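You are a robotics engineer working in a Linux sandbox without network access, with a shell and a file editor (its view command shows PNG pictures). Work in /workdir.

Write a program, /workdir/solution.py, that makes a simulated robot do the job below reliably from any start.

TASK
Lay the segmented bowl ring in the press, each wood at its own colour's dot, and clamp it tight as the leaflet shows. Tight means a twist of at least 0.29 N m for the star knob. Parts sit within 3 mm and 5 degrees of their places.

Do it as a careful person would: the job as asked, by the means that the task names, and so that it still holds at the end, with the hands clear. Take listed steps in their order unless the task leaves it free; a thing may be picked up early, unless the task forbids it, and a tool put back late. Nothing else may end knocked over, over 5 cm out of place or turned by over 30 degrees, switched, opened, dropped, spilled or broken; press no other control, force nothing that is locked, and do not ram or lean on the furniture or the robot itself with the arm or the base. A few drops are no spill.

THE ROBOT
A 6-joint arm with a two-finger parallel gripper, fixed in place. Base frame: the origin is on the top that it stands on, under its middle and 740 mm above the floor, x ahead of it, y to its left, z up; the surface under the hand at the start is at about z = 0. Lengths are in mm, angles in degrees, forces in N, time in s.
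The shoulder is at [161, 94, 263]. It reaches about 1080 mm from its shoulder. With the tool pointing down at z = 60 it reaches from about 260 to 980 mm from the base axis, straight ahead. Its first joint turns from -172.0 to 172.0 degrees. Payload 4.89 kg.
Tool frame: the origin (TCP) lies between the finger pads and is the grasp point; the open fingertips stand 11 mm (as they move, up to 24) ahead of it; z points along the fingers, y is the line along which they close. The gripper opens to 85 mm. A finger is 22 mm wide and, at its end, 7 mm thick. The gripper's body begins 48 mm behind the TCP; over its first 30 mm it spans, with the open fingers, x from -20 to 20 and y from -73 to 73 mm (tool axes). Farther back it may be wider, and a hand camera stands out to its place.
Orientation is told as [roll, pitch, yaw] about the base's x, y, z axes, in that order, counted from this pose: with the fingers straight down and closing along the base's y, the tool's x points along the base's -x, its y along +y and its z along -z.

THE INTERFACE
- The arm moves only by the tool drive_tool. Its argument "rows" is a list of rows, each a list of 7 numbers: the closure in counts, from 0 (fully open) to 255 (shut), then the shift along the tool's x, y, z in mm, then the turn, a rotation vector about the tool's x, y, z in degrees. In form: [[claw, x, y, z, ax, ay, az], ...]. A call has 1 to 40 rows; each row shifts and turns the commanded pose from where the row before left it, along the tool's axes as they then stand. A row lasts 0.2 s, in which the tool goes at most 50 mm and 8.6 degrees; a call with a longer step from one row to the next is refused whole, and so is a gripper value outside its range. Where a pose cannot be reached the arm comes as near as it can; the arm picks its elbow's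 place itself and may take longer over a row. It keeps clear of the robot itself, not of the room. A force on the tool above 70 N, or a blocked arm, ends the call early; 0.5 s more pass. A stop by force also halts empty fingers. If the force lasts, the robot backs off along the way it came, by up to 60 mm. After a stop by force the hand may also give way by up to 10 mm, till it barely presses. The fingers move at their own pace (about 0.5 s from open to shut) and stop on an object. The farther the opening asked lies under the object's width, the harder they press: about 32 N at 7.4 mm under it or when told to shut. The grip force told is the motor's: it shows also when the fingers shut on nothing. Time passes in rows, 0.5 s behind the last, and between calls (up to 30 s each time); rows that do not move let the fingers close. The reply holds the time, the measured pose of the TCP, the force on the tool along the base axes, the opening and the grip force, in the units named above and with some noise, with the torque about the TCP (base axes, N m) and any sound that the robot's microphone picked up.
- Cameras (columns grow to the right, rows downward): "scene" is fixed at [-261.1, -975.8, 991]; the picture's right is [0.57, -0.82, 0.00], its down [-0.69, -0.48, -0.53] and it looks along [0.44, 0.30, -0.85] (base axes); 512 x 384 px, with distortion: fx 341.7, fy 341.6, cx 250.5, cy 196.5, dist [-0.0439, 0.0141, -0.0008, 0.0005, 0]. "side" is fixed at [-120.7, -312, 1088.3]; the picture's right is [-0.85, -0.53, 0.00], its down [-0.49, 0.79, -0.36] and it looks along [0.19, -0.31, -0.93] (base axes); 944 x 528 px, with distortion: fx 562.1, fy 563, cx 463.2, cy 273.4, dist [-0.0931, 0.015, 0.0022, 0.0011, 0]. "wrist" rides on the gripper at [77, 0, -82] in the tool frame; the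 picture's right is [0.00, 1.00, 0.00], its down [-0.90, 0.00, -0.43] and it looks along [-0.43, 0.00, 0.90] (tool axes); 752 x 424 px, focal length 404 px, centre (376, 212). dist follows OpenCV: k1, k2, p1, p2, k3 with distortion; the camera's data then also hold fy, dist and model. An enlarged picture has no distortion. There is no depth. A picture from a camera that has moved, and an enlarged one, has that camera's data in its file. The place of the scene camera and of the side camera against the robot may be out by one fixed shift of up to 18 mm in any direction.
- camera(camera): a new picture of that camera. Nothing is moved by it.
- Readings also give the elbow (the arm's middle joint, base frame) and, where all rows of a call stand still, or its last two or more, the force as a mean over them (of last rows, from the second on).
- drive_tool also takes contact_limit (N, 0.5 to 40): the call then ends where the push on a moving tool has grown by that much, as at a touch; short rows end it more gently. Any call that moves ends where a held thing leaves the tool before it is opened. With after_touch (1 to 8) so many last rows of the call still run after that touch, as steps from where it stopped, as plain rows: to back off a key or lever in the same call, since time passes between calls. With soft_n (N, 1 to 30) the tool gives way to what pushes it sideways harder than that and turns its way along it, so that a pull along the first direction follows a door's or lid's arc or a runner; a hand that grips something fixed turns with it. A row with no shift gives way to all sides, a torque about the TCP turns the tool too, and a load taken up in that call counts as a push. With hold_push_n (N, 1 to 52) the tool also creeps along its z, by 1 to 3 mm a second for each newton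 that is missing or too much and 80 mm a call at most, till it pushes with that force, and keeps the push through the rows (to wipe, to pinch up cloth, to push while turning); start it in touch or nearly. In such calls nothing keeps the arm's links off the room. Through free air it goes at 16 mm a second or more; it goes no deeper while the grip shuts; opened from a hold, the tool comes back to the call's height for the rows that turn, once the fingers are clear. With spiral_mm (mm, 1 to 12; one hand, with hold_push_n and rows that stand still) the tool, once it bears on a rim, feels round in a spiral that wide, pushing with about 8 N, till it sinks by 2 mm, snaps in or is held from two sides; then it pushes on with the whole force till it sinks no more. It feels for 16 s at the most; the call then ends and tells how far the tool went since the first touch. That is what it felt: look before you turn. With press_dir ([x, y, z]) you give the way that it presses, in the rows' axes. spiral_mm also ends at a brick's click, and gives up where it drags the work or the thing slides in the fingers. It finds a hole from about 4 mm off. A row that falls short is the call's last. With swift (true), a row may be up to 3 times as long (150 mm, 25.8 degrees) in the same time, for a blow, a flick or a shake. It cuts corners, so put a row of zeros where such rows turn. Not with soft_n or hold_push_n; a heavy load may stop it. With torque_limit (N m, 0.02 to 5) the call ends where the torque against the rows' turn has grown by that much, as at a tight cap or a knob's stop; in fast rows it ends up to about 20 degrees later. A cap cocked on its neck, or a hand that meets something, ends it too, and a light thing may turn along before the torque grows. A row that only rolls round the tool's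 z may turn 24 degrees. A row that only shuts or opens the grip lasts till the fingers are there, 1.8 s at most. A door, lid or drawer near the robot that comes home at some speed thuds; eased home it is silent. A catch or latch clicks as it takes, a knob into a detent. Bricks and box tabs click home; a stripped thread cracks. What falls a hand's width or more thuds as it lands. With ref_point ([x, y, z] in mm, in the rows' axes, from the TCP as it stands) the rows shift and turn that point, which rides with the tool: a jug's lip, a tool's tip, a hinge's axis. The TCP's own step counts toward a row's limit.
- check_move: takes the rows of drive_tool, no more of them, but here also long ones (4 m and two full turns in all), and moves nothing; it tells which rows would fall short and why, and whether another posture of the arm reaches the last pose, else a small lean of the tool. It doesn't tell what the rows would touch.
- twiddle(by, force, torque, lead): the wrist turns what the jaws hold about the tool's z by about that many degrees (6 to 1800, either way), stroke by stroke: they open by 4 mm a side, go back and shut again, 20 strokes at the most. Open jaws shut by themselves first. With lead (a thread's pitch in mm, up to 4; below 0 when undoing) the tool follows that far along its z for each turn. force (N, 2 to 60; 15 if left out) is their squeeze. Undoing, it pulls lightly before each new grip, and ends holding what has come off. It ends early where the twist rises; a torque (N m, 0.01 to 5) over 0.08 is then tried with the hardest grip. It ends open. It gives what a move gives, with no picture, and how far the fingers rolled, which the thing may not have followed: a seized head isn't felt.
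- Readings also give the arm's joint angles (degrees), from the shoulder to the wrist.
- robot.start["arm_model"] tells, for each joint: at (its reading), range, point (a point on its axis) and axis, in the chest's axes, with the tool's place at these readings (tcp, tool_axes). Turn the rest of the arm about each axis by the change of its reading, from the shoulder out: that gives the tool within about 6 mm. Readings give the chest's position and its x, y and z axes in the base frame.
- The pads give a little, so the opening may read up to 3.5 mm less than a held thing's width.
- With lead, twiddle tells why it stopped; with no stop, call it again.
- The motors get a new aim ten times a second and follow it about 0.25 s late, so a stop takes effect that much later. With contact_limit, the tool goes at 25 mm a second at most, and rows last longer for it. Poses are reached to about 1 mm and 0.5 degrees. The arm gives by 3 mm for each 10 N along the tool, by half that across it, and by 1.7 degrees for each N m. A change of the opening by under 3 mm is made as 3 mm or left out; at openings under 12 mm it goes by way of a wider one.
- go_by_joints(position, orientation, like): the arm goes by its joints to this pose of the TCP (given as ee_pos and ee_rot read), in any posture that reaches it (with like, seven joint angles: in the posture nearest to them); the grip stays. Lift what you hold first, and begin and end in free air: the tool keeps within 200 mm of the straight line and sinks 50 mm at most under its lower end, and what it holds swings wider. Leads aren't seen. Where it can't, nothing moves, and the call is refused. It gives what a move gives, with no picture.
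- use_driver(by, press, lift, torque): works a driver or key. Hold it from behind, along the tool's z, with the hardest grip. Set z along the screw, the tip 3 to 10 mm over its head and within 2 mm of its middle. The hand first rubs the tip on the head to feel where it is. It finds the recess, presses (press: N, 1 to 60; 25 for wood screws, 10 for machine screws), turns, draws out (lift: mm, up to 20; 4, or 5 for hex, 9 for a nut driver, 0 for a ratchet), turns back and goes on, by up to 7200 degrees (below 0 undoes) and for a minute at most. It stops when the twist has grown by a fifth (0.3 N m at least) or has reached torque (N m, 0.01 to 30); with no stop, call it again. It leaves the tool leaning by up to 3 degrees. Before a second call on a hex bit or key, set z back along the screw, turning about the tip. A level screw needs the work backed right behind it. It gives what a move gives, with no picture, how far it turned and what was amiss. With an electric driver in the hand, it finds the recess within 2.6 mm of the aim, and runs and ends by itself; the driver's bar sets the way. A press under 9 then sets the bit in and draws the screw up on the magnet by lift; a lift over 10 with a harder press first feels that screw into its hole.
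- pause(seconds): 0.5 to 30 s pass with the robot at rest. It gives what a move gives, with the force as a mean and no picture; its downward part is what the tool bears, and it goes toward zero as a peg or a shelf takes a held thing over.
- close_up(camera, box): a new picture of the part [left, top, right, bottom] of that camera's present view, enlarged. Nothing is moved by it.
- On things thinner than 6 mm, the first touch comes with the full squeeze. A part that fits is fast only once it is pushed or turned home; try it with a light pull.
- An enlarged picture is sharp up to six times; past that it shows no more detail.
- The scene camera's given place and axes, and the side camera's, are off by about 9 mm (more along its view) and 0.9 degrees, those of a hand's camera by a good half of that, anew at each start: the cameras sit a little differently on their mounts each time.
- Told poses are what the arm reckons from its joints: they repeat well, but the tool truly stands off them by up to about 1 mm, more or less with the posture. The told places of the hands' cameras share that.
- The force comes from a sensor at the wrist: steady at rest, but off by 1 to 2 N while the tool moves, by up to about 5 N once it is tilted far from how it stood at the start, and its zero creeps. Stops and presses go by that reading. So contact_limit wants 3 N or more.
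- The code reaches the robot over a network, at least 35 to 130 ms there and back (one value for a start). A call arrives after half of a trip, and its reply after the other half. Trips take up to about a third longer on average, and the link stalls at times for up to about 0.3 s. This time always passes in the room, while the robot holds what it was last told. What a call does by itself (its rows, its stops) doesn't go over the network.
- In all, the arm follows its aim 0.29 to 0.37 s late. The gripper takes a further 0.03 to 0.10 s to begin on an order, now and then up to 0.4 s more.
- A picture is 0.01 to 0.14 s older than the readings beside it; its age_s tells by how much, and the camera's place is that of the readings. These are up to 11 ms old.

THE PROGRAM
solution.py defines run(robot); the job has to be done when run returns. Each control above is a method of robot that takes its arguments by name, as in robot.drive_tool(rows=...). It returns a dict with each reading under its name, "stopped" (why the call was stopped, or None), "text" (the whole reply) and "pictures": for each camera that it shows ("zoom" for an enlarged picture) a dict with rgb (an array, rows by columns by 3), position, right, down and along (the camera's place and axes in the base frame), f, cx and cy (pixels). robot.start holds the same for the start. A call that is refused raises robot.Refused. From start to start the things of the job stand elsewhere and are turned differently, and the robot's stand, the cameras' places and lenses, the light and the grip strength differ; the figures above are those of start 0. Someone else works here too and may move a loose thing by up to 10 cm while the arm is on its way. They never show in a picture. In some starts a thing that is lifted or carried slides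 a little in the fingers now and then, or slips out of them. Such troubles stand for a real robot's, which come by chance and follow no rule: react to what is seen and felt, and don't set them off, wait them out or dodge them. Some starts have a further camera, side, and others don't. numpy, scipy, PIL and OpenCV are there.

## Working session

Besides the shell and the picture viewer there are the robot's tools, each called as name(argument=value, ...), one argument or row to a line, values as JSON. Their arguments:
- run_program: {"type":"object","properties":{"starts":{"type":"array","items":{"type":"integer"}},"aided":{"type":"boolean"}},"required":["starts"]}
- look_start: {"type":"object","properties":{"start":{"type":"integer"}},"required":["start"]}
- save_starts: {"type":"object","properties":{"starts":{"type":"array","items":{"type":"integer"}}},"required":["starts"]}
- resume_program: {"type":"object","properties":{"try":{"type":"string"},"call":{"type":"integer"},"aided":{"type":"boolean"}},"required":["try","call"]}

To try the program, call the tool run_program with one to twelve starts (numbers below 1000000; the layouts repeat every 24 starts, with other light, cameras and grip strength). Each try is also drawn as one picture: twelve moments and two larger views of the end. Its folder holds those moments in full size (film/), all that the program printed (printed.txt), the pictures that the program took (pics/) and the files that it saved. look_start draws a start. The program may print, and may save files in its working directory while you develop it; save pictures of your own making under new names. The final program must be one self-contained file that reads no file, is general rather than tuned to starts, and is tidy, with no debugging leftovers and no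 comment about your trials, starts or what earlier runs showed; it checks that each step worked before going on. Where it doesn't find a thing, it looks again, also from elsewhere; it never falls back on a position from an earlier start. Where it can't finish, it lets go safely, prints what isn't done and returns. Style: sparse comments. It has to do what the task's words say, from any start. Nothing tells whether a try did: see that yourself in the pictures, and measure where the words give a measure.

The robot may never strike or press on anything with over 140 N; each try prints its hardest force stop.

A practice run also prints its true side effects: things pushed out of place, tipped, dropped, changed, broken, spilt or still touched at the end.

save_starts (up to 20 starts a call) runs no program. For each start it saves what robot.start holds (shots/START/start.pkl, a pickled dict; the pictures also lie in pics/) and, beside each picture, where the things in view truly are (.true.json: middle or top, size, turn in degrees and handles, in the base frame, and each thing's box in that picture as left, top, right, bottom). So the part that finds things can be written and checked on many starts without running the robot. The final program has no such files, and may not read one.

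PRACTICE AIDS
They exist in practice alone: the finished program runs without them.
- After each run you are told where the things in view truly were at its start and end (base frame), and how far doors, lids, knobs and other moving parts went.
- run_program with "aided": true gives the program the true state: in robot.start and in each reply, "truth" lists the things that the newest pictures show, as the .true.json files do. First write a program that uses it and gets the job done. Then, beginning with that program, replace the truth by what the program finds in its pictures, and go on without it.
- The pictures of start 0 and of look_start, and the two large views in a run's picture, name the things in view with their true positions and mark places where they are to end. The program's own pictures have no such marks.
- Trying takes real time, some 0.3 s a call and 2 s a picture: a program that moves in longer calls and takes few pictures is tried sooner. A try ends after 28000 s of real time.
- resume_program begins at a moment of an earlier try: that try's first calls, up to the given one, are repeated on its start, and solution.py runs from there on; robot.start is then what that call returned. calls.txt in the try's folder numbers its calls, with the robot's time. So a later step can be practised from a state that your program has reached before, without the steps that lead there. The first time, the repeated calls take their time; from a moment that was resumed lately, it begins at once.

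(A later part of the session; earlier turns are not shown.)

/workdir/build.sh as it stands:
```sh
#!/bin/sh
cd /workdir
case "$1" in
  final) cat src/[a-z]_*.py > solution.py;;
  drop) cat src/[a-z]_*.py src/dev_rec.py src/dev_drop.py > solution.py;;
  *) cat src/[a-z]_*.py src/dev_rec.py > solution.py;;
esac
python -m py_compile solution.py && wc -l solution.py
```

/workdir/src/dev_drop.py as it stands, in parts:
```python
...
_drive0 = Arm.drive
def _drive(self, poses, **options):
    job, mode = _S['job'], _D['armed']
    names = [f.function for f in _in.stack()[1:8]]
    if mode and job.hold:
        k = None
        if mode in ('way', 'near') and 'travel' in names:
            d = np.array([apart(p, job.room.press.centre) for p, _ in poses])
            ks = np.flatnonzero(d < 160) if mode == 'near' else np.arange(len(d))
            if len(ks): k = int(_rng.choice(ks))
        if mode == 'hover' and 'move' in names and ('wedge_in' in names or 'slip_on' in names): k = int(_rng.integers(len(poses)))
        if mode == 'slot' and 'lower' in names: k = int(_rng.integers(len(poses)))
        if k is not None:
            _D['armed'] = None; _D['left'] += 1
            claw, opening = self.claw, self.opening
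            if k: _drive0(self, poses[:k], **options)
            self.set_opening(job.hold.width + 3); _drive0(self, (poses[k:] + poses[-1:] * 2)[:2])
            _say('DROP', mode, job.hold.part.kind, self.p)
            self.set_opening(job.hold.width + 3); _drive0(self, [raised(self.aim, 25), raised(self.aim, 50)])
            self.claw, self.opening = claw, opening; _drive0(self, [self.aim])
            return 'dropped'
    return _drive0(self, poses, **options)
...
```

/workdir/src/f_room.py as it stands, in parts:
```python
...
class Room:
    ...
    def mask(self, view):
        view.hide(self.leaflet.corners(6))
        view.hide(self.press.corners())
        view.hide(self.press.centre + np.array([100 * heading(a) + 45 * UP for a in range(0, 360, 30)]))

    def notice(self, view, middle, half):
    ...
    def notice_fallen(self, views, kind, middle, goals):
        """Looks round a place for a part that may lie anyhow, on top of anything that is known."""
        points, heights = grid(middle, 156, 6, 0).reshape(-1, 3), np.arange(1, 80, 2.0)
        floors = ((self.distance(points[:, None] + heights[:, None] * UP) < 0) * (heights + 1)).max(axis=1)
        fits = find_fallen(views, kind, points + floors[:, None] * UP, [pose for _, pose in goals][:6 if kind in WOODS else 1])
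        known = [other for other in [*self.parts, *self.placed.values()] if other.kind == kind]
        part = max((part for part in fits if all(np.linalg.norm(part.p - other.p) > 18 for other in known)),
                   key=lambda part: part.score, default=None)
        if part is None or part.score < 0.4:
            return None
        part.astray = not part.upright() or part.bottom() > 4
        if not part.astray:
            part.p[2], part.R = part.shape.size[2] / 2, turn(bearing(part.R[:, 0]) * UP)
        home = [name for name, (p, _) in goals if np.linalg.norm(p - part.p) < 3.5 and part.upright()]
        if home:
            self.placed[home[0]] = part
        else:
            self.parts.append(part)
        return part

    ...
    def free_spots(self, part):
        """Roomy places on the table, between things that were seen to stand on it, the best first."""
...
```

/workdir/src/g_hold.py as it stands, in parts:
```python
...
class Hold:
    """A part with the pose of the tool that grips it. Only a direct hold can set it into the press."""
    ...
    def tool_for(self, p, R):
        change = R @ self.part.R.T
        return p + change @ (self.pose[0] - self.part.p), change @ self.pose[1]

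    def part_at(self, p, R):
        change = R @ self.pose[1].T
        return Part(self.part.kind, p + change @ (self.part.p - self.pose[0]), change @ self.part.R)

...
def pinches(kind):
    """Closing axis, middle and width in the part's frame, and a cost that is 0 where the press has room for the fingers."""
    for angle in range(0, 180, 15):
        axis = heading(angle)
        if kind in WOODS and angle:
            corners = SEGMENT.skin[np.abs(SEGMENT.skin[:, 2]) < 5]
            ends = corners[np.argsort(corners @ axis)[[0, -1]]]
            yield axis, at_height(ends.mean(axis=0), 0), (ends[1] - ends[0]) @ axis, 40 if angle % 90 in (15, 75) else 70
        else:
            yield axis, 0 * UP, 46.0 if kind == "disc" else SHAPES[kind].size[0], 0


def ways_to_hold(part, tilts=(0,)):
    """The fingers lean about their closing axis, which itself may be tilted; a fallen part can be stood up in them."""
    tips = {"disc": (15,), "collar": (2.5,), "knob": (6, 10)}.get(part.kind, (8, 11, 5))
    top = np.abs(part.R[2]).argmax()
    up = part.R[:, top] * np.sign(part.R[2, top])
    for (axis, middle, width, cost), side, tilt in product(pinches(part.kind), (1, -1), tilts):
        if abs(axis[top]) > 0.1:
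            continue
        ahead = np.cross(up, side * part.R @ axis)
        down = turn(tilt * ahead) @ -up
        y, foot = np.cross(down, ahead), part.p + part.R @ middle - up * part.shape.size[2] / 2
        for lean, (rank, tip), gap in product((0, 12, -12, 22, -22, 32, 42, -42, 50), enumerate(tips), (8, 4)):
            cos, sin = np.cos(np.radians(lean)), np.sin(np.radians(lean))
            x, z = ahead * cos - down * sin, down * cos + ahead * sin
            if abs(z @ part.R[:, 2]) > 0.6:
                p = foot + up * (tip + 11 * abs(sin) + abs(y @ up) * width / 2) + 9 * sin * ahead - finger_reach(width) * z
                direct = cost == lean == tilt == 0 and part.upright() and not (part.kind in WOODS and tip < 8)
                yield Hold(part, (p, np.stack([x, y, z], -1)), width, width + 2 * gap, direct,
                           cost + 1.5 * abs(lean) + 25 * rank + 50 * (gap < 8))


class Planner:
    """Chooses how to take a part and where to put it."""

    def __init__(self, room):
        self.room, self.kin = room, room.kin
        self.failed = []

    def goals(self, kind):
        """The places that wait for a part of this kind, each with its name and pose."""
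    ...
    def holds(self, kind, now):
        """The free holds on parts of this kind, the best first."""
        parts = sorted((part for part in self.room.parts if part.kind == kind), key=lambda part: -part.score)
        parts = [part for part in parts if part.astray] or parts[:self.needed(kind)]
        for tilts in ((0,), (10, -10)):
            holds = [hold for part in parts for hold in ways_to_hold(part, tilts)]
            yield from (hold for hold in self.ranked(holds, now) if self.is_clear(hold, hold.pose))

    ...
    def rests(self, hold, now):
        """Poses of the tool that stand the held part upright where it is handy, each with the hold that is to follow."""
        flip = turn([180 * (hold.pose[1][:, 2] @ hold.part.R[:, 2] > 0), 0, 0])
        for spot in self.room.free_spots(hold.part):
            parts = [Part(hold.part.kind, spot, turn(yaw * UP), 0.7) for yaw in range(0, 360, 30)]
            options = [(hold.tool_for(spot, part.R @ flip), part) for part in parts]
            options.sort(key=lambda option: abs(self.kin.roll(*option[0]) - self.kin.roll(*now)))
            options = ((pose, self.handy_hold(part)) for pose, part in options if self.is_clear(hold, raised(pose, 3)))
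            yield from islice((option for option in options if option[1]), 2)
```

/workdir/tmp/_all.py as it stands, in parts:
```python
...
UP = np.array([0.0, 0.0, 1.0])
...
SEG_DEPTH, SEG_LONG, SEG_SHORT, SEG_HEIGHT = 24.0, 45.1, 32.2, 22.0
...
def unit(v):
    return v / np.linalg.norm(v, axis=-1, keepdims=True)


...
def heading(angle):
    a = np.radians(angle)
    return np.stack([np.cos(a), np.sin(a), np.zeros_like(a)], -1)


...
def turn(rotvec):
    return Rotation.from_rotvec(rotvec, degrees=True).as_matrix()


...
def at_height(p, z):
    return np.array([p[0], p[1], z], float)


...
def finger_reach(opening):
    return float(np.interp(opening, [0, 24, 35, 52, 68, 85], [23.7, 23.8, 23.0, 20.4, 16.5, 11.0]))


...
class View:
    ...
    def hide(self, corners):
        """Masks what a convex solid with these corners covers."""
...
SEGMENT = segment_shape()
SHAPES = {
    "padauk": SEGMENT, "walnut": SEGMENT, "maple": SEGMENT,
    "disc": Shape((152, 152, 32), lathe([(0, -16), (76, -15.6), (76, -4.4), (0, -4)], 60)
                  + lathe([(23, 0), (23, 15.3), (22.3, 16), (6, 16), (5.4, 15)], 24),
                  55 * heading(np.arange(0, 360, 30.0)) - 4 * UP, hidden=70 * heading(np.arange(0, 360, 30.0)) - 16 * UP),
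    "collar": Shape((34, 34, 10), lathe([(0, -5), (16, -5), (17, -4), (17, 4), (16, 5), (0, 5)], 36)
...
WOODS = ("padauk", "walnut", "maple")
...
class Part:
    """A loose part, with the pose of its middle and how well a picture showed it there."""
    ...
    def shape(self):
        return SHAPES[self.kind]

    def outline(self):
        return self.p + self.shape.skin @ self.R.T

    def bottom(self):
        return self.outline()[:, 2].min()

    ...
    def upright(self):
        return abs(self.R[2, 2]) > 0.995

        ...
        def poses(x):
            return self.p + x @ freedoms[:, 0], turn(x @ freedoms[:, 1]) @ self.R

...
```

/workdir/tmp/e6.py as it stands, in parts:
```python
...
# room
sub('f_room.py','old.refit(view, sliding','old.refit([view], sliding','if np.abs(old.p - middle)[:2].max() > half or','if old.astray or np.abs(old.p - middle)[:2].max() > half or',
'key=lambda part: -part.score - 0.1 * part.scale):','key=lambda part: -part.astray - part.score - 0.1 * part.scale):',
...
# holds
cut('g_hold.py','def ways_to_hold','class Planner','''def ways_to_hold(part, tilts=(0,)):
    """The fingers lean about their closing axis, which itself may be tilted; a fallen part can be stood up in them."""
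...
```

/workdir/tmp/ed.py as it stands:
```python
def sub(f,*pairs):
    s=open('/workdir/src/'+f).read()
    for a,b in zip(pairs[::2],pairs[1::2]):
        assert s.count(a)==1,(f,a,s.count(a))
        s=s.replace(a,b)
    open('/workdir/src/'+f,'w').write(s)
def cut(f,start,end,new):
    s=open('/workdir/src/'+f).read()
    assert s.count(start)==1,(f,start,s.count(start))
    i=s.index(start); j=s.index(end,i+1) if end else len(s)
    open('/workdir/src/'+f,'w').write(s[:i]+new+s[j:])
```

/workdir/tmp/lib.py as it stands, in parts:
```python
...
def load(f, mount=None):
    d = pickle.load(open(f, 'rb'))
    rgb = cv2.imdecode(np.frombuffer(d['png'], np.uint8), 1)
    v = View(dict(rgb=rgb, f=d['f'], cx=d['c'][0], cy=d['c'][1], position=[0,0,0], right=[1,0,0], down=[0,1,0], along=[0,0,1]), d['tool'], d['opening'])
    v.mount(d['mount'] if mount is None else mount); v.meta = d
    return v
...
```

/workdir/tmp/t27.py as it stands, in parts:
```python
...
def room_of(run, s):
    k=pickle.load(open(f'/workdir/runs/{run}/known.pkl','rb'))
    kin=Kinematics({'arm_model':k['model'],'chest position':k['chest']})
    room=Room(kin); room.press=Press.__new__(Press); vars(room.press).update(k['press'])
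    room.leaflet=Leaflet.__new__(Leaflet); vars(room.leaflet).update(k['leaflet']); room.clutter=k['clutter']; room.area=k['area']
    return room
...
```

View /workdir/tmp/a.png

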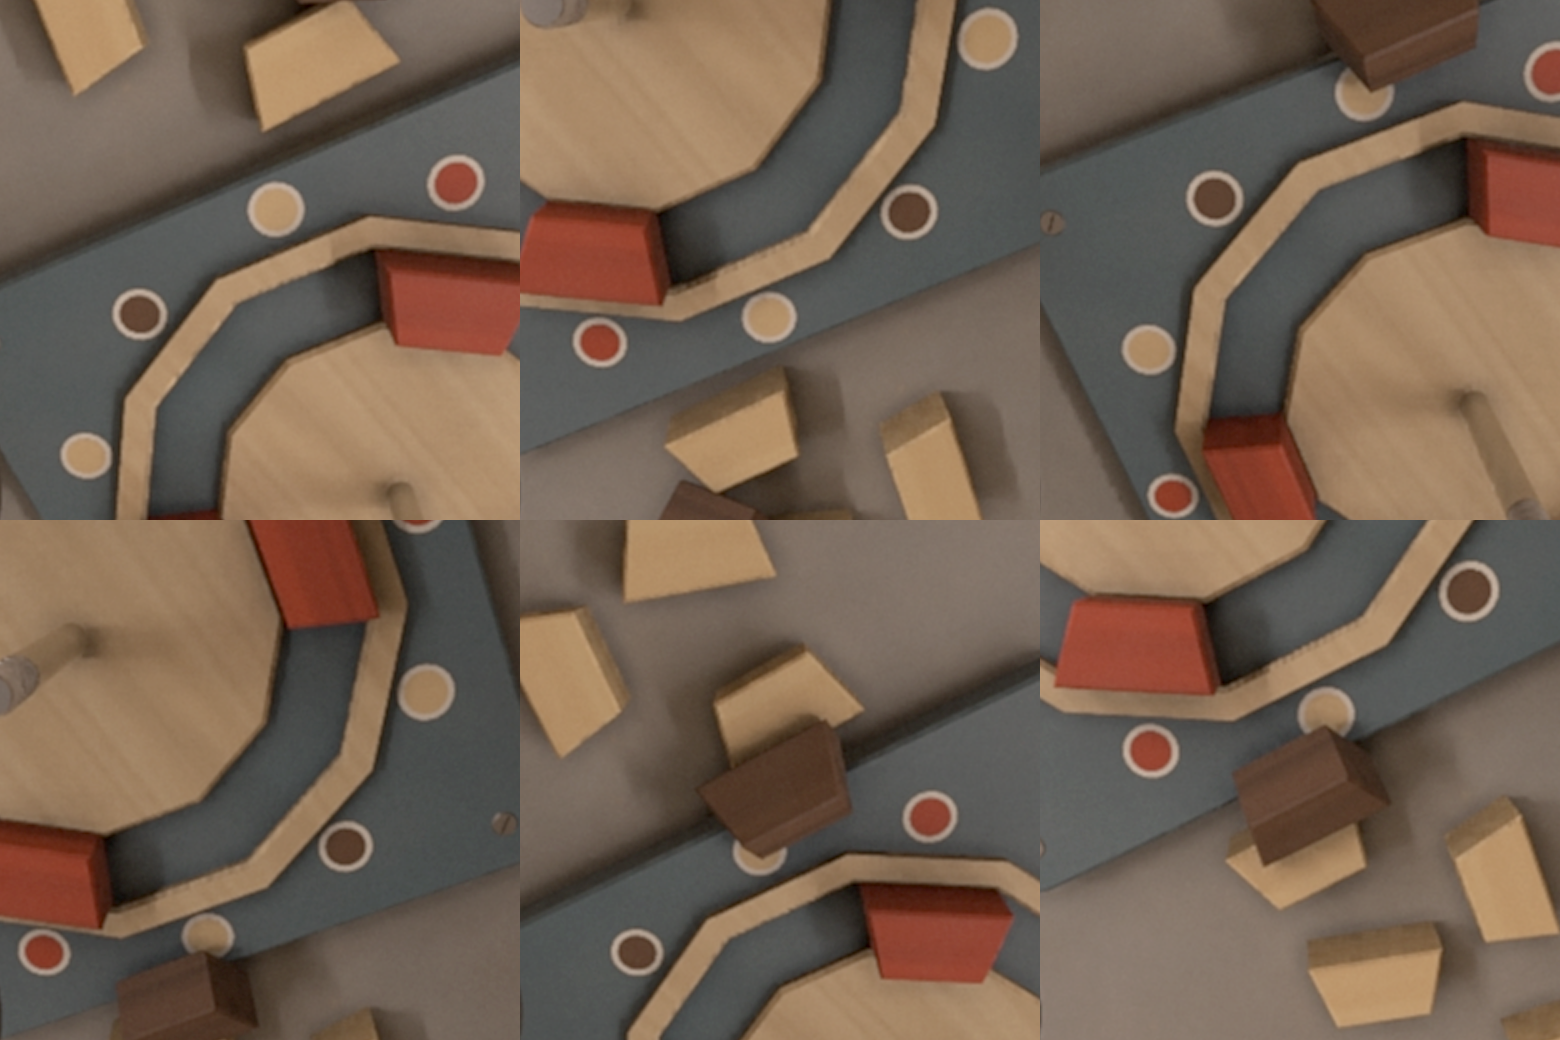

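```bash
cd /workdir; awk '{n=substr($1,2)+0; if((n>=150&&n<=181)||(n>=204&&n<=250))print}' runs/022_start51/log.txt | grep -v "\] look" | cut -c1-330
```

```text
[153 261s] notice_fallen -> walnut[ 253.3 -710.8   24.8] y-90 s0.64 TILT48 true-est [-1.3 -0.2  0.2] yaw -0 tilt 48
[153 261s] notice -> [maple[ 423.8 -800.9   11. ] y53 s0.55; maple[ 273.1 -684.1   11. ] y94 s0.70; maple[ 327.9 -724.4   11. ] y-5 s0.62] 
[153 261s] notice -> [walnut[ 178.1 -739.8   11. ] y17 s0.63; maple[ 322.8 -805.    11. ] y-169 s0.54; maple[ 273.4 -685.1   11. ] y94 s0.65; maple[ 327.7 -725.1   11. ] y-5 s0.60] 
[153 261s] search walnut -> None 
[155 274s] approach walnut -> Hold(walnut[ 253.3 -710.8   24.8] y-90 s0.64 TILT48 tcp[ 241.  -719.9   41.6] lean39 w24/40 direct=False) true-est [-1.3 -0.2  0.2] yaw -0 tilt 48
[157 279s] feel [ 241.  -719.9   41.6] -> stopped at [ 238.  -723.3   47.2] F[0.6 1.2 1.3]
[159 282s] pick raised Setback("the part wasn't gripped")
[165 295s] notice_fallen -> walnut[ 252.  -707.4   22.3] y-74 s0.58 TILT49 true-est [-1.  -0.6  1.7] yaw 1 tilt 47
[165 295s] notice -> [walnut[ 178.4 -739.1   11. ] y17 s0.59; maple[ 423.6 -801.3   11. ] y53 s0.56; maple[ 322.1 -804.3   11. ] y-171 s0.58; maple[ 328.3 -724.3   11. ] y-4 s0.60; maple[ 272.7 -737.8   11. ] y75 s0.61] 
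[165 295s] notice -> [walnut[ 178.3 -738.5   11. ] y17 s0.71; maple[ 424.2 -800.8   11. ] y54 s0.59; maple[ 273.8 -683.9   11. ] y93 s0.61; maple[ 328.1 -724.5   11. ] y-4 s0.60; maple[ 272.4 -738.1   11. ] y77 s0.47] 
[165 295s] search walnut -> None 
[167 310s] approach walnut -> Hold(walnut[ 252.  -707.4   22.3] y-74 s0.58 TILT49 tcp[ 248.4 -717.8   45.2] lean7 w45/61 direct=False) true-est [-1.  -0.6  1.7] yaw 1 tilt 47
[171 317s] feel [ 248.4 -717.8   45.2] -> None at [ 248.1 -718.    45.7] F[-0.8  0.2  0.1]
[173 320s] pick -> None width 45.6
[176 327s] feel [ 103.5 -669.5   28.9] 6.0 -> stopped at [ 103.3 -670.1   34.8] F[-0.4  0.3  2.7]
[177 328s] feel [ 103.3 -670.1   28.9] 6.0 -> stopped at [ 103.3 -670.    34.7] F[-0.7  0.1  3.5]
[179 330s] set_down -> None 
[205 369s] feel [ 100.1 -679.8   31.8] -> None at [ 100.3 -680.6   31.9] F[-0.4  0.3  0.4]
[207 370s]    fit sight_held 0.61 shift [-0.3 -0.  -0.5] turn [0. 0. 0.] true-est [-0.8 -0.7 -0.5] yaw -0 tilt 1
[207 370s]    fit sight_held 0.61 shift [-0.2 -0.  -0.5] turn [-0.   0.2  0. ] true-est [-0.7 -0.7 -0.5] yaw -0 tilt 1
[208 371s] STOP stopped in row 2: the held thing left the tool; the commanded pose is now the measured one [100.3, -680.0, 67.7] 0.0
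[208 371s] pick raised Setback('the part slipped out')
[214 379s] notice_fallen -> walnut[ 101.7 -678.7   11. ] y-67 s0.61 true-est [-1.7 -0.3  0. ] yaw 1 tilt 0
[214 379s] notice -> [walnut[ 191.1 -860.7   11. ] y-4 s0.64; walnut[ 100.8 -678.6   11. ] y-66 s0.62; maple[ 322.4 -804.3   11. ] y-171 s0.52] 
[214 379s] notice -> [walnut[ 101.7 -678.6   11. ] y-66 s0.60; maple[ 276.4 -740.3   11. ] y73 s0.59; maple[ 275.6 -683.6   11. ] y93 s0.55] 
[214 379s] search walnut -> None 
[217 388s] notice -> [walnut[ 102.  -678.4   11. ] y-67 s0.63] 
[217 388s] approach walnut -> Hold(walnut[ 102.  -678.4   11. ] y-67 s0.63 tcp[ 102.  -678.4   31.8] lean0 w24/40 direct=True) true-est [-2.  -0.6  0. ] yaw 1 tilt 0
[220 395s] feel [ 102.  -678.4   31.8] -> None at [ 101.6 -678.4   30.9] F[-0.3  0.5  0.5]
[222 396s]    fit sight_held 0.60 shift [-0.4 -0.  -0.4] turn [0. 0. 0.] true-est [-1.5 -0.5 -0.4] yaw -0 tilt 0
[222 396s]    fit sight_held 0.62 shift [-0.7 -0.  -0.1] turn [-0.  -0.7 -0. ] true-est [-1.3 -0.4 -0.1] yaw -0 tilt 0
[223 398s] pick -> None width 23.9
[226 401s] DROP near walnut [ 337.3 -602.6   84. ]
[228 403s] insert raised Setback('the part slipped out')
[234 416s] notice_fallen -> walnut[ 284.6 -663.6   26.8] y-86 s0.60 TILT33 true-est [-0.6 -0.4  1.2] yaw -0 tilt 32
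[234 416s] notice -> [] 
[234 416s] notice -> [maple[ 327.6 -724.8   11. ] y-5 s0.63; maple[ 275.7 -740.6   11. ] y74 s0.60] 
[234 416s] search walnut -> None 
[236 429s] approach walnut -> Hold(walnut[ 284.6 -663.6   26.8] y-86 s0.60 TILT33 tcp[ 284.2 -675.1   44.2] lean33 w24/40 direct=False) true-est [-0.6 -0.4  1.2] yaw -0 tilt 32
[238 434s] feel [ 284.2 -675.1   44.2] -> stopped at [ 283.7 -681.8   54.8] F[-0.4  0.1  1. ]
[240 436s] pick raised Setback("the part wasn't gripped")
[246 449s] notice_fallen -> walnut[ 284.7 -663.4   26.2] y-86 s0.58 TILT36 true-est [-0.7 -0.6  1.8] yaw -1 tilt 36
[246 449s] notice -> [maple[ 423.6 -801.2   11. ] y52 s0.60; maple[ 321.9 -804.8   11. ] y-171 s0.57; maple[ 328.  -724.3   11. ] y-5 s0.62; maple[ 274.9 -740.    11. ] y73 s0.64; maple[ 274.  -687.1   11. ] y89 s0.50] 
[246 449s] notice -> [maple[ 321.9 -804.8   11. ] y-172 s0.59; maple[ 424.4 -800.6   11. ] y54 s0.53; maple[ 275.1 -740.6   11. ] y73 s0.62; maple[ 327.9 -724.5   11. ] y-5 s0.62] 
[246 449s] search walnut -> None 
[248 464s] approach walnut -> Hold(walnut[ 284.7 -663.4   26.2] y-86 s0.58 TILT36 tcp[ 281.2 -676.9   44.2] lean39 w24/40 direct=False) true-est [-0.7 -0.6  1.8] yaw -1 tilt 36
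```

```bash
cd /workdir/tmp; python - <<'E'
from ed import *
sub('f_room.py', "part.astray = not part.upright() or part.bottom() > 4", "part.astray = bool(part.bottom() > 4 or not part.upright())",
"""        view.hide(self.leaflet.corners(6))
        view.hide(self.press.corners())
        view.hide(self.press.centre + np.array([100 * heading(a) + 45 * UP for a in range(0, 360, 30)]))
""", """        ring = self.press.centre + 100 * heading(np.arange(0, 360, 30.0)) + 45 * UP
        for corners in (self.leaflet.corners(6), self.press.corners(), ring, *(part.outline() for part in self.parts if part.astray)):
            view.hide(corners)
""")
sub('g_hold.py', """    def part_at(self, p, R):""", """    def standing(self, spot, R, short):
        \"\"\"The tool's pose that stands the part on a spot. It may lean less by `short`; the part then drops flat.\"\"\"
        axes = self.tool_for(spot, R)[1]
        R = turn(-np.clip(np.degrees(np.arcsin(axes[2, 0])), -short, short) * axes[:, 1]) @ R
        return self.tool_for(at_height(spot, -(self.part.shape.skin @ R[2]).min()), R)

    def part_at(self, p, R):""",
"""        for spot in self.room.free_spots(hold.part):""", """        for short, spot in product((0, 22, 35), self.room.free_spots(hold.part)):""",
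"(hold.tool_for(spot, part.R @ flip), part)", "(hold.standing(spot, part.R @ flip, short), part)",
"""            if abs(z @ part.R[:, 2]) > 0.6:
""", """            stood = -np.sign(z @ part.R[:, 2]) * part.R[:, 2]
            if z @ stood < -0.3 and x @ stood > -0.86:
""")
sub('dev_drop.py', "            if k: _drive0(self, poses[:k], **options)\n", "            if k and (r := _drive0(self, poses[:k], **options)): return r\n")
E
cat > t34.py <<'E'
from t27 import *
run,n=sys.argv[1],int(sys.argv[2])
room=room_of(run,0); room.axis=None
d=pickle.load(open(f'/workdir/runs/{run}/v_{n:03d}.pkl','rb'))
room.parts=[Part(**p) for p in d['parts']]; room.placed={k:Part(**p) for k,p in d['placed'].items()}
plan=Planner(room); rng=np.random.default_rng(0)
for rest in (turn([0,90,0]),turn([0,-90,0]),turn([-90,0,0])@turn([0,0,-15])):
  for trial in range(4):
    R=turn(rng.uniform(0,360)*UP)@rest
    on=trial%2
    p=room.press.centre+heading(rng.uniform(0,360))*35 if on else room.free_spots(Part('maple',room.press.centre,R))[trial]
    p=at_height(p,(24 if on else 0)-(SEGMENT.skin@R[2]).min())
    part=Part('maple',p,R,0.7,astray=True); room.parts.append(part); t=time.time()
    hold=next(plan.holds('maple',d['tool']),None); room.parts.remove(part)
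    if not hold: print(on,'no hold'); continue
    r=next(plan.rests(hold,hold.pose),None)
    print(on,'lean',np.degrees(np.arcsin(hold.pose[1][2,0])).round(),'w',round(hold.width), r and ('rest lean',np.degrees(np.arcsin(r[0][1][2,0])).round(),'resid',np.degrees(np.arccos(min(1,abs(hold.part_at(*r[0]).R[2,2])))).round(), 'bottom',hold.part_at(*r[0]).bottom().round(1)), round(time.time()-t,1))
E
python t34.py 022_start53 50
```

```text
0 no hold
1 no hold
0 no hold
1 no hold
0 lean -22.0 w 45 ('rest lean', np.float64(46.0), 'resid', np.float64(22.0), 'bottom', np.float64(0.0)) 0.1
1 no hold
0 lean -22.0 w 45 ('rest lean', np.float64(46.0), 'resid', np.float64(22.0), 'bottom', np.float64(-0.0)) 0.1
1 no hold
0 lean -21.0 w 24 ('rest lean', np.float64(46.0), 'resid', np.float64(22.0), 'bottom', np.float64(0.0)) 0.2
1 lean 31.0 w 24 ('rest lean', np.float64(-36.0), 'resid', np.float64(22.0), 'bottom', np.float64(0.0)) 0.2
0 lean -21.0 w 24 ('rest lean', np.float64(46.0), 'resid', np.float64(22.0), 'bottom', np.float64(0.0)) 0.2
1 lean -40.0 w 24 ('rest lean', np.float64(26.0), 'resid', np.float64(22.0), 'bottom', np.float64(0.0)) 0.2
```

```bash
cd /workdir/tmp; python - <<'E'
from ed import *
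sub('g_hold.py', "part.p + part.R @ middle - up * part.shape.size[2] / 2", "part.p + part.R @ (middle * (top == 2)) - up * part.shape.size[2] / 2")
E
python t34.py 022_start53 50; python t34.py 022_start51 46; cd ..; ./build.sh drop
```

```text
0 lean -22.0 w 45 ('rest lean', np.float64(46.0), 'resid', np.float64(22.0), 'bottom', np.float64(0.0)) 0.2
1 no hold
0 lean -22.0 w 45 ('rest lean', np.float64(46.0), 'resid', np.float64(22.0), 'bottom', np.float64(0.0)) 0.2
1 lean -22.0 w 45 ('rest lean', np.float64(46.0), 'resid', np.float64(22.0), 'bottom', np.float64(0.0)) 0.3
0 lean -22.0 w 45 ('rest lean', np.float64(46.0), 'resid', np.float64(22.0), 'bottom', np.float64(0.0)) 0.2
1 no hold
0 lean -22.0 w 45 ('rest lean', np.float64(46.0), 'resid', np.float64(22.0), 'bottom', np.float64(-0.0)) 0.2
1 no hold
0 lean -21.0 w 24 ('rest lean', np.float64(46.0), 'resid', np.float64(22.0), 'bottom', np.float64(0.0)) 0.2
1 lean 31.0 w 24 ('rest lean', np.float64(-36.0), 'resid', np.float64(22.0), 'bottom', np.float64(0.0)) 0.2
0 lean -21.0 w 24 ('rest lean', np.float64(46.0), 'resid', np.float64(22.0), 'bottom', np.float64(0.0)) 0.2
1 lean -40.0 w 24 ('rest lean', np.float64(26.0), 'resid', np.float64(22.0), 'bottom', np.float64(0.0)) 0.2
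0 lean -22.0 w 45 ('rest lean', np.float64(46.0), 'resid', np.float64(22.0), 'bottom', np.float64(0.0)) 0.2
1 no hold
0 lean -22.0 w 45 ('rest lean', np.float64(46.0), 'resid', np.float64(22.0), 'bottom', np.float64(0.0)) 0.2
1 lean -22.0 w 45 ('rest lean', np.float64(46.0), 'resid', np.float64(22.0), 'bottom', np.float64(0.0)) 0.2
0 lean -22.0 w 45 ('rest lean', np.float64(46.0), 'resid', np.float64(22.0), 'bottom', np.float64(-0.0)) 0.1
1 no hold
0 lean -22.0 w 45 ('rest lean', np.float64(46.0), 'resid', np.float64(22.0), 'bottom', np.float64(-0.0)) 0.2
1 no hold
0 lean -21.0 w 24 ('rest lean', np.float64(46.0), 'resid', np.float64(22.0), 'bottom', np.float64(0.0)) 0.2
1 lean -21.0 w 24 ('rest lean', np.float64(46.0), 'resid', np.float64(22.0), 'bottom', np.float64(0.0)) 0.2
0 lean -21.0 w 24 ('rest lean', np.float64(46.0), 'resid', np.float64(22.0), 'bottom', np.float64(0.0)) 0.2
1 lean 31.0 w 24 ('rest lean', np.float64(-36.0), 'resid', np.float64(22.0), 'bottom', np.float64(0.0)) 0.2
1600 solution.py
```

```bash
cd /workdir/tmp; python - <<'E'
from ed import *
sub('g_hold.py', """        axes = self.tool_for(spot, R)[1]
        R = turn(-np.clip(np.degrees(np.arcsin(axes[2, 0])), -short, short) * axes[:, 1]) @ R
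""", """        z = self.tool_for(spot, R)[1][:, 2]
        R = turn(min(short, np.degrees(np.arccos(min(-z[2], 1)))) * unit(np.cross(UP, z) + 1e-9)) @ R
""", "product((0, 22, 35), self", "product((0, 22, 35, 100), self",
"""            yield axis, 0 * UP, 46.0 if kind == "disc" else SHAPES[kind].size[0], 0
""", """            yield axis, 0 * UP, 46.0 if kind == "disc" else SHAPES[kind].size[0], 0
    if kind in WOODS:
        yield UP, 0 * UP, SEG_HEIGHT, 40
""")
cut('g_hold.py', "            stood = -np.sign", "class Planner", """            p = foot + up * (tip + 11 * abs(sin) + abs(y @ up) * width / 2) + 9 * sin * ahead - finger_reach(width) * z
            stood = -np.sign(z @ part.R[:, 2]) * part.R[:, 2]
            can_stand = z @ stood < -0.3 and x @ stood > -0.86
            direct = cost == lean == tilt == 0 and part.upright() and not (part.kind in WOODS and tip < 8)
            yield Hold(part, (p, np.stack([x, y, z], -1)), width, width + 2 * gap, direct,
                       cost + 1.5 * abs(lean) + 25 * rank + 50 * (gap < 8) + 200 * (not can_stand))


""")
E
python t34.py 022_start53 50; python t34.py 022_start51 46; cd ..; ./build.sh drop
```

```text
0 lean -22.0 w 45 ('rest lean', np.float64(46.0), 'resid', np.float64(22.0), 'bottom', np.float64(0.0)) 0.2
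1 lean 22.0 w 22 ('rest lean', np.float64(0.0), 'resid', np.float64(90.0), 'bottom', np.float64(0.0)) 0.5
0 lean -22.0 w 45 ('rest lean', np.float64(46.0), 'resid', np.float64(22.0), 'bottom', np.float64(0.0)) 0.2
1 lean -22.0 w 45 ('rest lean', np.float64(46.0), 'resid', np.float64(22.0), 'bottom', np.float64(0.0)) 0.6
0 lean -22.0 w 45 ('rest lean', np.float64(46.0), 'resid', np.float64(22.0), 'bottom', np.float64(-0.0)) 0.2
1 lean -22.0 w 22 ('rest lean', np.float64(0.0), 'resid', np.float64(90.0), 'bottom', np.float64(0.0)) 0.7
0 lean -22.0 w 45 ('rest lean', np.float64(46.0), 'resid', np.float64(22.0), 'bottom', np.float64(-0.0)) 0.2
1 lean 22.0 w 22 ('rest lean', np.float64(0.0), 'resid', np.float64(90.0), 'bottom', np.float64(0.0)) 0.6
0 lean -21.0 w 24 ('rest lean', np.float64(46.0), 'resid', np.float64(22.0), 'bottom', np.float64(0.0)) 0.2
1 lean 31.0 w 24 ('rest lean', np.float64(-36.0), 'resid', np.float64(22.0), 'bottom', np.float64(0.0)) 0.2
0 lean -21.0 w 24 ('rest lean', np.float64(46.0), 'resid', np.float64(22.0), 'bottom', np.float64(0.0)) 0.2
1 lean -40.0 w 24 ('rest lean', np.float64(26.0), 'resid', np.float64(22.0), 'bottom', np.float64(0.0)) 0.2
0 lean -22.0 w 45 ('rest lean', np.float64(46.0), 'resid', np.float64(22.0), 'bottom', np.float64(0.0)) 0.2
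1 lean -22.0 w 22 ('rest lean', np.float64(-0.0), 'resid', np.float64(90.0), 'bottom', np.float64(0.0)) 0.6
0 lean -22.0 w 45 ('rest lean', np.float64(46.0), 'resid', np.float64(22.0), 'bottom', np.float64(0.0)) 0.2
1 lean -22.0 w 45 ('rest lean', np.float64(46.0), 'resid', np.float64(22.0), 'bottom', np.float64(0.0)) 0.5
0 lean -22.0 w 45 ('rest lean', np.float64(46.0), 'resid', np.float64(22.0), 'bottom', np.float64(-0.0)) 0.2
1 lean 22.0 w 22 ('rest lean', np.float64(-0.0), 'resid', np.float64(90.0), 'bottom', np.float64(0.0)) 0.6
0 lean -22.0 w 45 ('rest lean', np.float64(46.0), 'resid', np.float64(22.0), 'bottom', np.float64(-0.0)) 0.2
1 lean -22.0 w 22 ('rest lean', np.float64(-0.0), 'resid', np.float64(90.0), 'bottom', np.float64(-0.0)) 0.6
0 lean -21.0 w 24 ('rest lean', np.float64(46.0), 'resid', np.float64(22.0), 'bottom', np.float64(0.0)) 0.2
1 lean -21.0 w 24 ('rest lean', np.float64(46.0), 'resid', np.float64(22.0), 'bottom', np.float64(0.0)) 0.2
0 lean -21.0 w 24 ('rest lean', np.float64(46.0), 'resid', np.float64(22.0), 'bottom', np.float64(0.0)) 0.2
1 lean 31.0 w 24 ('rest lean', np.float64(-36.0), 'resid', np.float64(22.0), 'bottom', np.float64(0.0)) 0.2
1602 solution.py
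```

run_program(
  starts=[40,49,50,55,56,57],
  aided=true,
)

```text
start 40: the program ran to its end; ended at 1018 s after 583 calls; force stops 0; side effects: none; picture: runs/023_start40/film.png
truly, at the start (base frame, mm): maple segment middle [203.0, -832.0, 11.0], turned 23.0 degrees; walnut segment middle [105.0, -743.0, 11.0], turned -65.0 degrees; maple segment middle [340.0, -878.0, 11.0], turned 22.0 degrees; padauk segment middle [392.0, -762.0, 11.0], turned -18.0 degrees; maple segment middle [275.0, -767.0, 11.0], turned -19.0 degrees; walnut segment middle [212.0, -983.0, 11.0], turned 171.0 degrees; maple segment middle [281.0, -846.0, 11.0], turned 8.0 degrees; padauk segment middle [34.0, -637.0, 11.0], turned 163.0 degrees; maple segment middle [169.0, -765.0, 11.0], turned 90.0 degrees; walnut segment middle [90.0, -870.0, 11.0], turned -136.0 degrees; maple segment middle [460.0, -853.0, 11.0], turned 109.0 degrees; padauk segment middle [371.0, -944.0, 11.0], turned 11.0 degrees; pressure disc middle [341.0, -332.0, 16.0], turned 175.0 degrees; steel collar middle [215.0, -380.0, 5.0], turned 25.0 degrees; star knob middle [107.0, -417.0, 12.0], turned 159.0 degrees; segment press leaflet middle [547.0, -584.0, 133.0], turned -89.0 degrees
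truly, at the end (base frame, mm): maple segment middle [313.0, -553.0, 29.0], turned 30.0 degrees; walnut segment middle [285.0, -653.0, 29.0], turned -60.0 degrees; maple segment middle [186.0, -626.0, 29.0], turned -150.0 degrees; padauk segment middle [323.0, -589.0, 29.0], turned 0.0 degrees; maple segment middle [187.0, -553.0, 29.0], turned 150.0 degrees; walnut segment middle [286.0, -527.0, 29.0], turned 60.0 degrees; maple segment middle [313.0, -626.0, 29.0], turned -30.0 degrees; padauk segment middle [213.0, -652.0, 29.0], turned -120.0 degrees; maple segment middle [250.0, -517.0, 29.0], turned 90.0 degrees; walnut segment middle [177.0, -590.0, 29.0], turned -180.0 degrees; maple segment middle [249.0, -663.0, 29.0], turned -90.0 degrees; padauk segment middle [213.0, -527.0, 29.0], turned 120.0 degrees; pressure disc middle [250.0, -590.0, 56.0], turned 147.0 degrees; steel collar middle [250.0, -590.0, 77.0], turned 25.0 degrees; star knob middle [250.0, -590.0, 94.0], turned 144.0 degrees; segment press leaflet middle [547.0, -584.0, 133.0], turned -89.0 degrees
padauk: the part wasn't gripped
padauk: the part slipped out
walnut: the part slipped out
walnut: the part slipped out
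maple: the part slipped out
maple: the part slipped out
maple: the part slipped out
disc: the part slipped out
end: tight=True placed=15 t=1018s calls=583 pics=87 cpu=209

start 49: the program ran to its end; ended at 812 s after 552 calls; force stops 0; side effects: none; picture: runs/023_start49/film.png
truly, at the start (base frame, mm): maple segment middle [277.0, -713.0, 11.0], turned 13.0 degrees; walnut segment middle [185.0, -708.0, 11.0], turned -157.0 degrees; maple segment middle [350.0, -798.0, 11.0], turned 91.0 degrees; padauk segment middle [365.0, -635.0, 11.0], turned 115.0 degrees; maple segment middle [306.0, -579.0, 11.0], turned 80.0 degrees; walnut segment middle [282.0, -783.0, 11.0], turned -180.0 degrees; maple segment middle [385.0, -697.0, 11.0], turned 21.0 degrees; padauk segment middle [132.0, -514.0, 11.0], turned 92.0 degrees; maple segment middle [176.0, -599.0, 11.0], turned 39.0 degrees; walnut segment middle [272.0, -897.0, 11.0], turned 165.0 degrees; maple segment middle [525.0, -801.0, 11.0], turned 31.0 degrees; padauk segment middle [223.0, -790.0, 11.0], turned -18.0 degrees; pressure disc middle [375.0, -115.0, 16.0], turned 76.0 degrees; steel collar middle [123.0, -425.0, 5.0], turned -56.0 degrees; star knob middle [72.0, -274.0, 12.0], turned -127.0 degrees
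truly, at the end (base frame, mm): 
padauk: the part slipped out
padauk: the part slipped out
knob: the part slipped out
knob: the part slipped out
Stopped: the knob part can't be put in. Not done: 1 x knob, the tightening.
end: tight=False placed=14 t=812s calls=552 pics=89 cpu=127

start 50: the program ran to its end; ended at 866 s after 538 calls; force stops 0; side effects: none; picture: runs/023_start50/film.png
truly, at the start (base frame, mm): maple segment middle [164.0, -867.0, 11.0], turned -19.0 degrees; walnut segment middle [49.0, -764.0, 11.0], turned 77.0 degrees; maple segment middle [416.0, -857.0, 11.0], turned 166.0 degrees; padauk segment middle [388.0, -769.0, 11.0], turned -64.0 degrees; maple segment middle [267.0, -776.0, 11.0], turned -123.0 degrees; walnut segment middle [253.0, -964.0, 11.0], turned -29.0 degrees; maple segment middle [259.0, -855.0, 11.0], turned 11.0 degrees; padauk segment middle [47.0, -698.0, 11.0], turned 38.0 degrees; maple segment middle [205.0, -783.0, 11.0], turned 4.0 degrees; walnut segment middle [183.0, -988.0, 11.0], turned 107.0 degrees; maple segment middle [350.0, -835.0, 11.0], turned 91.0 degrees; padauk segment middle [314.0, -941.0, 11.0], turned -25.0 degrees; pressure disc middle [297.0, -256.0, 16.0], turned 95.0 degrees; steel collar middle [47.0, -520.0, 5.0], turned -57.0 degrees; star knob middle [77.0, -447.0, 12.0], turned -119.0 degrees; green pencil middle [369.0, -115.0, 86.0], turned 90.0 degrees
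truly, at the end (base frame, mm): maple segment middle [186.0, -554.0, 29.0], turned 150.0 degrees; walnut segment middle [177.0, -590.0, 29.0], turned 180.0 degrees; maple segment middle [187.0, -626.0, 29.0], turned -150.0 degrees; padauk segment middle [214.0, -653.0, 29.0], turned -120.0 degrees; maple segment middle [250.0, -663.0, 29.0], turned -90.0 degrees; walnut segment middle [286.0, -654.0, 29.0], turned -60.0 degrees; maple segment middle [313.0, -554.0, 29.0], turned 30.0 degrees; padauk segment middle [214.0, -527.0, 29.0], turned 120.0 degrees; maple segment middle [314.0, -626.0, 29.0], turned -30.0 degrees; walnut segment middle [286.0, -527.0, 29.0], turned 60.0 degrees; maple segment middle [250.0, -517.0, 29.0], turned 90.0 degrees; padauk segment middle [323.0, -590.0, 29.0], turned 0.0 degrees; pressure disc middle [251.0, -590.0, 56.0], turned 95.0 degrees; steel collar middle [251.0, -590.0, 77.0], turned -28.0 degrees; star knob middle [250.0, -590.0, 94.0], turned -130.0 degrees; segment press leaflet middle [541.0, -590.0, 133.0], turned -90.0 degrees
walnut: the part slipped out
maple: the part slipped out
maple: the part slipped out
maple: the part slipped out
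maple: the part slipped out
end: tight=True placed=15 t=866s calls=538 pics=78 cpu=142

start 55: the program ran to its end; ended at 965 s after 559 calls; force stops 0; side effects: none; picture: runs/023_start55/film.png
truly, at the start (base frame, mm): maple segment middle [213.0, -785.0, 11.0], turned 5.0 degrees; walnut segment middle [153.0, -828.0, 11.0], turned 126.0 degrees; maple segment middle [429.0, -776.0, 11.0], turned 32.0 degrees; padauk segment middle [338.0, -726.0, 11.0], turned -40.0 degrees; maple segment middle [274.0, -745.0, 11.0], turned 49.0 degrees; walnut segment middle [115.0, -934.0, 11.0], turned -128.0 degrees; maple segment middle [317.0, -818.0, 11.0], turned -149.0 degrees; padauk segment middle [92.0, -725.0, 11.0], turned -73.0 degrees; maple segment middle [55.0, -572.0, 11.0], turned -169.0 degrees; walnut segment middle [31.0, -742.0, 11.0], turned -170.0 degrees; maple segment middle [321.0, -916.0, 11.0], turned 107.0 degrees; padauk segment middle [253.0, -893.0, 11.0], turned 3.0 degrees; pressure disc middle [272.0, -213.0, 16.0], turned -158.0 degrees; steel collar middle [41.0, -493.0, 5.0], turned 15.0 degrees; star knob middle [123.0, -272.0, 12.0], turned 83.0 degrees; segment press leaflet middle [520.0, -499.0, 133.0], turned -89.0 degrees
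truly, at the end (base frame, mm): maple segment middle [313.0, -577.0, 29.0], turned -30.0 degrees; walnut segment middle [177.0, -540.0, 29.0], turned -180.0 degrees; maple segment middle [252.0, -467.0, 29.0], turned 89.0 degrees; padauk segment middle [323.0, -541.0, 29.0], turned 0.0 degrees; maple segment middle [314.0, -505.0, 29.0], turned 30.0 degrees; walnut segment middle [286.0, -603.0, 29.0], turned -61.0 degrees; maple segment middle [250.0, -613.0, 29.0], turned -91.0 degrees; padauk segment middle [214.0, -603.0, 29.0], turned -121.0 degrees; maple segment middle [187.0, -576.0, 29.0], turned -150.0 degrees; walnut segment middle [288.0, -477.0, 29.0], turned 59.0 degrees; maple segment middle [188.0, -502.0, 29.0], turned 149.0 degrees; padauk segment middle [215.0, -476.0, 29.0], turned 119.0 degrees; pressure disc middle [250.0, -540.0, 56.0], turned -157.0 degrees; steel collar middle [250.0, -540.0, 77.0], turned 46.0 degrees; star knob middle [250.0, -540.0, 94.0], turned 84.0 degrees; segment press leaflet middle [520.0, -499.0, 133.0], turned -89.0 degrees
walnut: the part slipped out
maple: the part slipped out
maple: the part slipped out
maple: the part slipped out
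disc: the part slipped out
knob: the part slipped out
end: tight=True placed=15 t=965s calls=559 pics=84 cpu=186

start 56: the program ran to its end; ended at 1236 s after 666 calls; force stops 0; side effects: none; picture: runs/023_start56/film.png
truly, at the start (base frame, mm): maple segment middle [253.0, -750.0, 11.0], turned 102.0 degrees; walnut segment middle [60.0, -706.0, 11.0], turned -121.0 degrees; maple segment middle [456.0, -753.0, 11.0], turned 3.0 degrees; padauk segment middle [433.0, -685.0, 11.0], turned 106.0 degrees; maple segment middle [320.0, -661.0, 11.0], turned -144.0 degrees; walnut segment middle [176.0, -887.0, 11.0], turned -111.0 degrees; maple segment middle [309.0, -775.0, 11.0], turned 5.0 degrees; padauk segment middle [100.0, -501.0, 11.0], turned -46.0 degrees; maple segment middle [126.0, -573.0, 11.0], turned 155.0 degrees; walnut segment middle [128.0, -808.0, 11.0], turned -134.0 degrees; maple segment middle [380.0, -753.0, 11.0], turned 29.0 degrees; padauk segment middle [440.0, -850.0, 11.0], turned -12.0 degrees; pressure disc middle [344.0, -187.0, 16.0], turned -172.0 degrees; steel collar middle [196.0, -285.0, 5.0], turned 78.0 degrees; star knob middle [90.0, -384.0, 12.0], turned -22.0 degrees; green pencil middle [419.0, -15.0, 86.0], turned 90.0 degrees
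truly, at the end (base frame, mm): maple segment middle [298.0, -417.0, 29.0], turned 92.0 degrees; walnut segment middle [337.0, -552.0, 29.0], turned -60.0 degrees; maple segment middle [364.0, -526.0, 29.0], turned -30.0 degrees; padauk segment middle [262.0, -428.0, 29.0], turned 122.0 degrees; maple segment middle [238.0, -528.0, 29.0], turned -150.0 degrees; walnut segment middle [227.0, -492.0, 29.0], turned -179.0 degrees; maple segment middle [301.0, -563.0, 29.0], turned -89.0 degrees; padauk segment middle [373.0, -490.0, 29.0], turned 0.0 degrees; maple segment middle [236.0, -455.0, 29.0], turned 151.0 degrees; walnut segment middle [337.0, -427.0, 29.0], turned 60.0 degrees; maple segment middle [364.0, -454.0, 29.0], turned 30.0 degrees; padauk segment middle [265.0, -554.0, 29.0], turned -119.0 degrees; pressure disc middle [300.0, -490.0, 56.0], turned 158.0 degrees; steel collar middle [300.0, -490.0, 77.0], turned 79.0 degrees; star knob middle [300.0, -490.0, 94.0], turned -47.0 degrees; segment press leaflet middle [583.0, -451.0, 133.0], turned -91.0 degrees
padauk: the part slipped out
padauk: the part slipped out
padauk: the part slipped out
walnut: the part slipped out
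walnut: the part slipped out
walnut: the part slipped out
walnut: the part slipped out
maple: the part slipped out
maple: a segment isn't down in its place
maple: the part slipped out
end: tight=True placed=15 t=1236s calls=666 pics=98 cpu=208

start 57: the program ran to its end; ended at 997 s after 567 calls; force stops 0; side effects: none; picture: runs/023_start57/film.png
truly, at the start (base frame, mm): maple segment middle [746.0, -435.0, 11.0], turned 69.0 degrees; walnut segment middle [654.0, -516.0, 11.0], turned -106.0 degrees; maple segment middle [850.0, -339.0, 11.0], turned 36.0 degrees; padauk segment middle [817.0, -277.0, 11.0], turned -160.0 degrees; maple segment middle [673.0, -412.0, 11.0], turned -125.0 degrees; walnut segment middle [761.0, -534.0, 11.0], turned 25.0 degrees; maple segment middle [792.0, -380.0, 11.0], turned -104.0 degrees; padauk segment middle [605.0, -447.0, 11.0], turned 34.0 degrees; maple segment middle [729.0, -337.0, 11.0], turned 44.0 degrees; walnut segment middle [935.0, -541.0, 11.0], turned 0.0 degrees; maple segment middle [951.0, -343.0, 11.0], turned 1.0 degrees; padauk segment middle [811.0, -506.0, 11.0], turned -139.0 degrees; pressure disc middle [488.0, 28.0, 16.0], turned 58.0 degrees; steel collar middle [642.0, -15.0, 5.0], turned -170.0 degrees; star knob middle [535.0, -404.0, 12.0], turned 169.0 degrees
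truly, at the end (base frame, mm): maple segment middle [578.0, -153.0, 29.0], turned 135.0 degrees; walnut segment middle [578.0, -257.0, 29.0], turned -135.0 degrees; maple segment middle [647.0, -134.0, 29.0], turned 76.0 degrees; padauk segment middle [559.0, -185.0, 29.0], turned 165.0 degrees; maple segment middle [683.0, -255.0, 29.0], turned -43.0 degrees; walnut segment middle [700.0, -222.0, 29.0], turned -13.0 degrees; maple segment middle [611.0, -293.0, 35.0], turned 75.0 degrees; padauk segment middle [651.0, -275.0, 30.0], turned -73.0 degrees; maple segment middle [699.0, -184.0, 29.0], turned 16.0 degrees; walnut segment middle [610.0, -134.0, 29.0], turned 105.0 degrees; maple segment middle [559.0, -223.0, 29.0], turned -165.0 degrees; padauk segment middle [680.0, -152.0, 29.0], turned 46.0 degrees; pressure disc middle [488.0, 28.0, 16.0], turned 58.0 degrees; steel collar middle [642.0, -15.0, 5.0], turned -170.0 degrees; star knob middle [535.0, -404.0, 12.0], turned 169.0 degrees; segment press leaflet middle [835.0, 0.0, 133.0], turned -45.0 degrees
padauk: the part slipped out
walnut: the part slipped out
maple: the part slipped out
maple: the part wasn't gripped
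maple: the part slipped out
maple: the part slipped out
maple: the part slipped out
maple: the part slipped out
disc: a segment isn't down in its place
maple: the part doesn't go in
Stopped: there is no free spot for the maple part. Not done: 1 x maple, 1 x disc, 1 x collar, 1 x knob, the tightening.
end: tight=False placed=11 t=997s calls=567 pics=89 cpu=230
```

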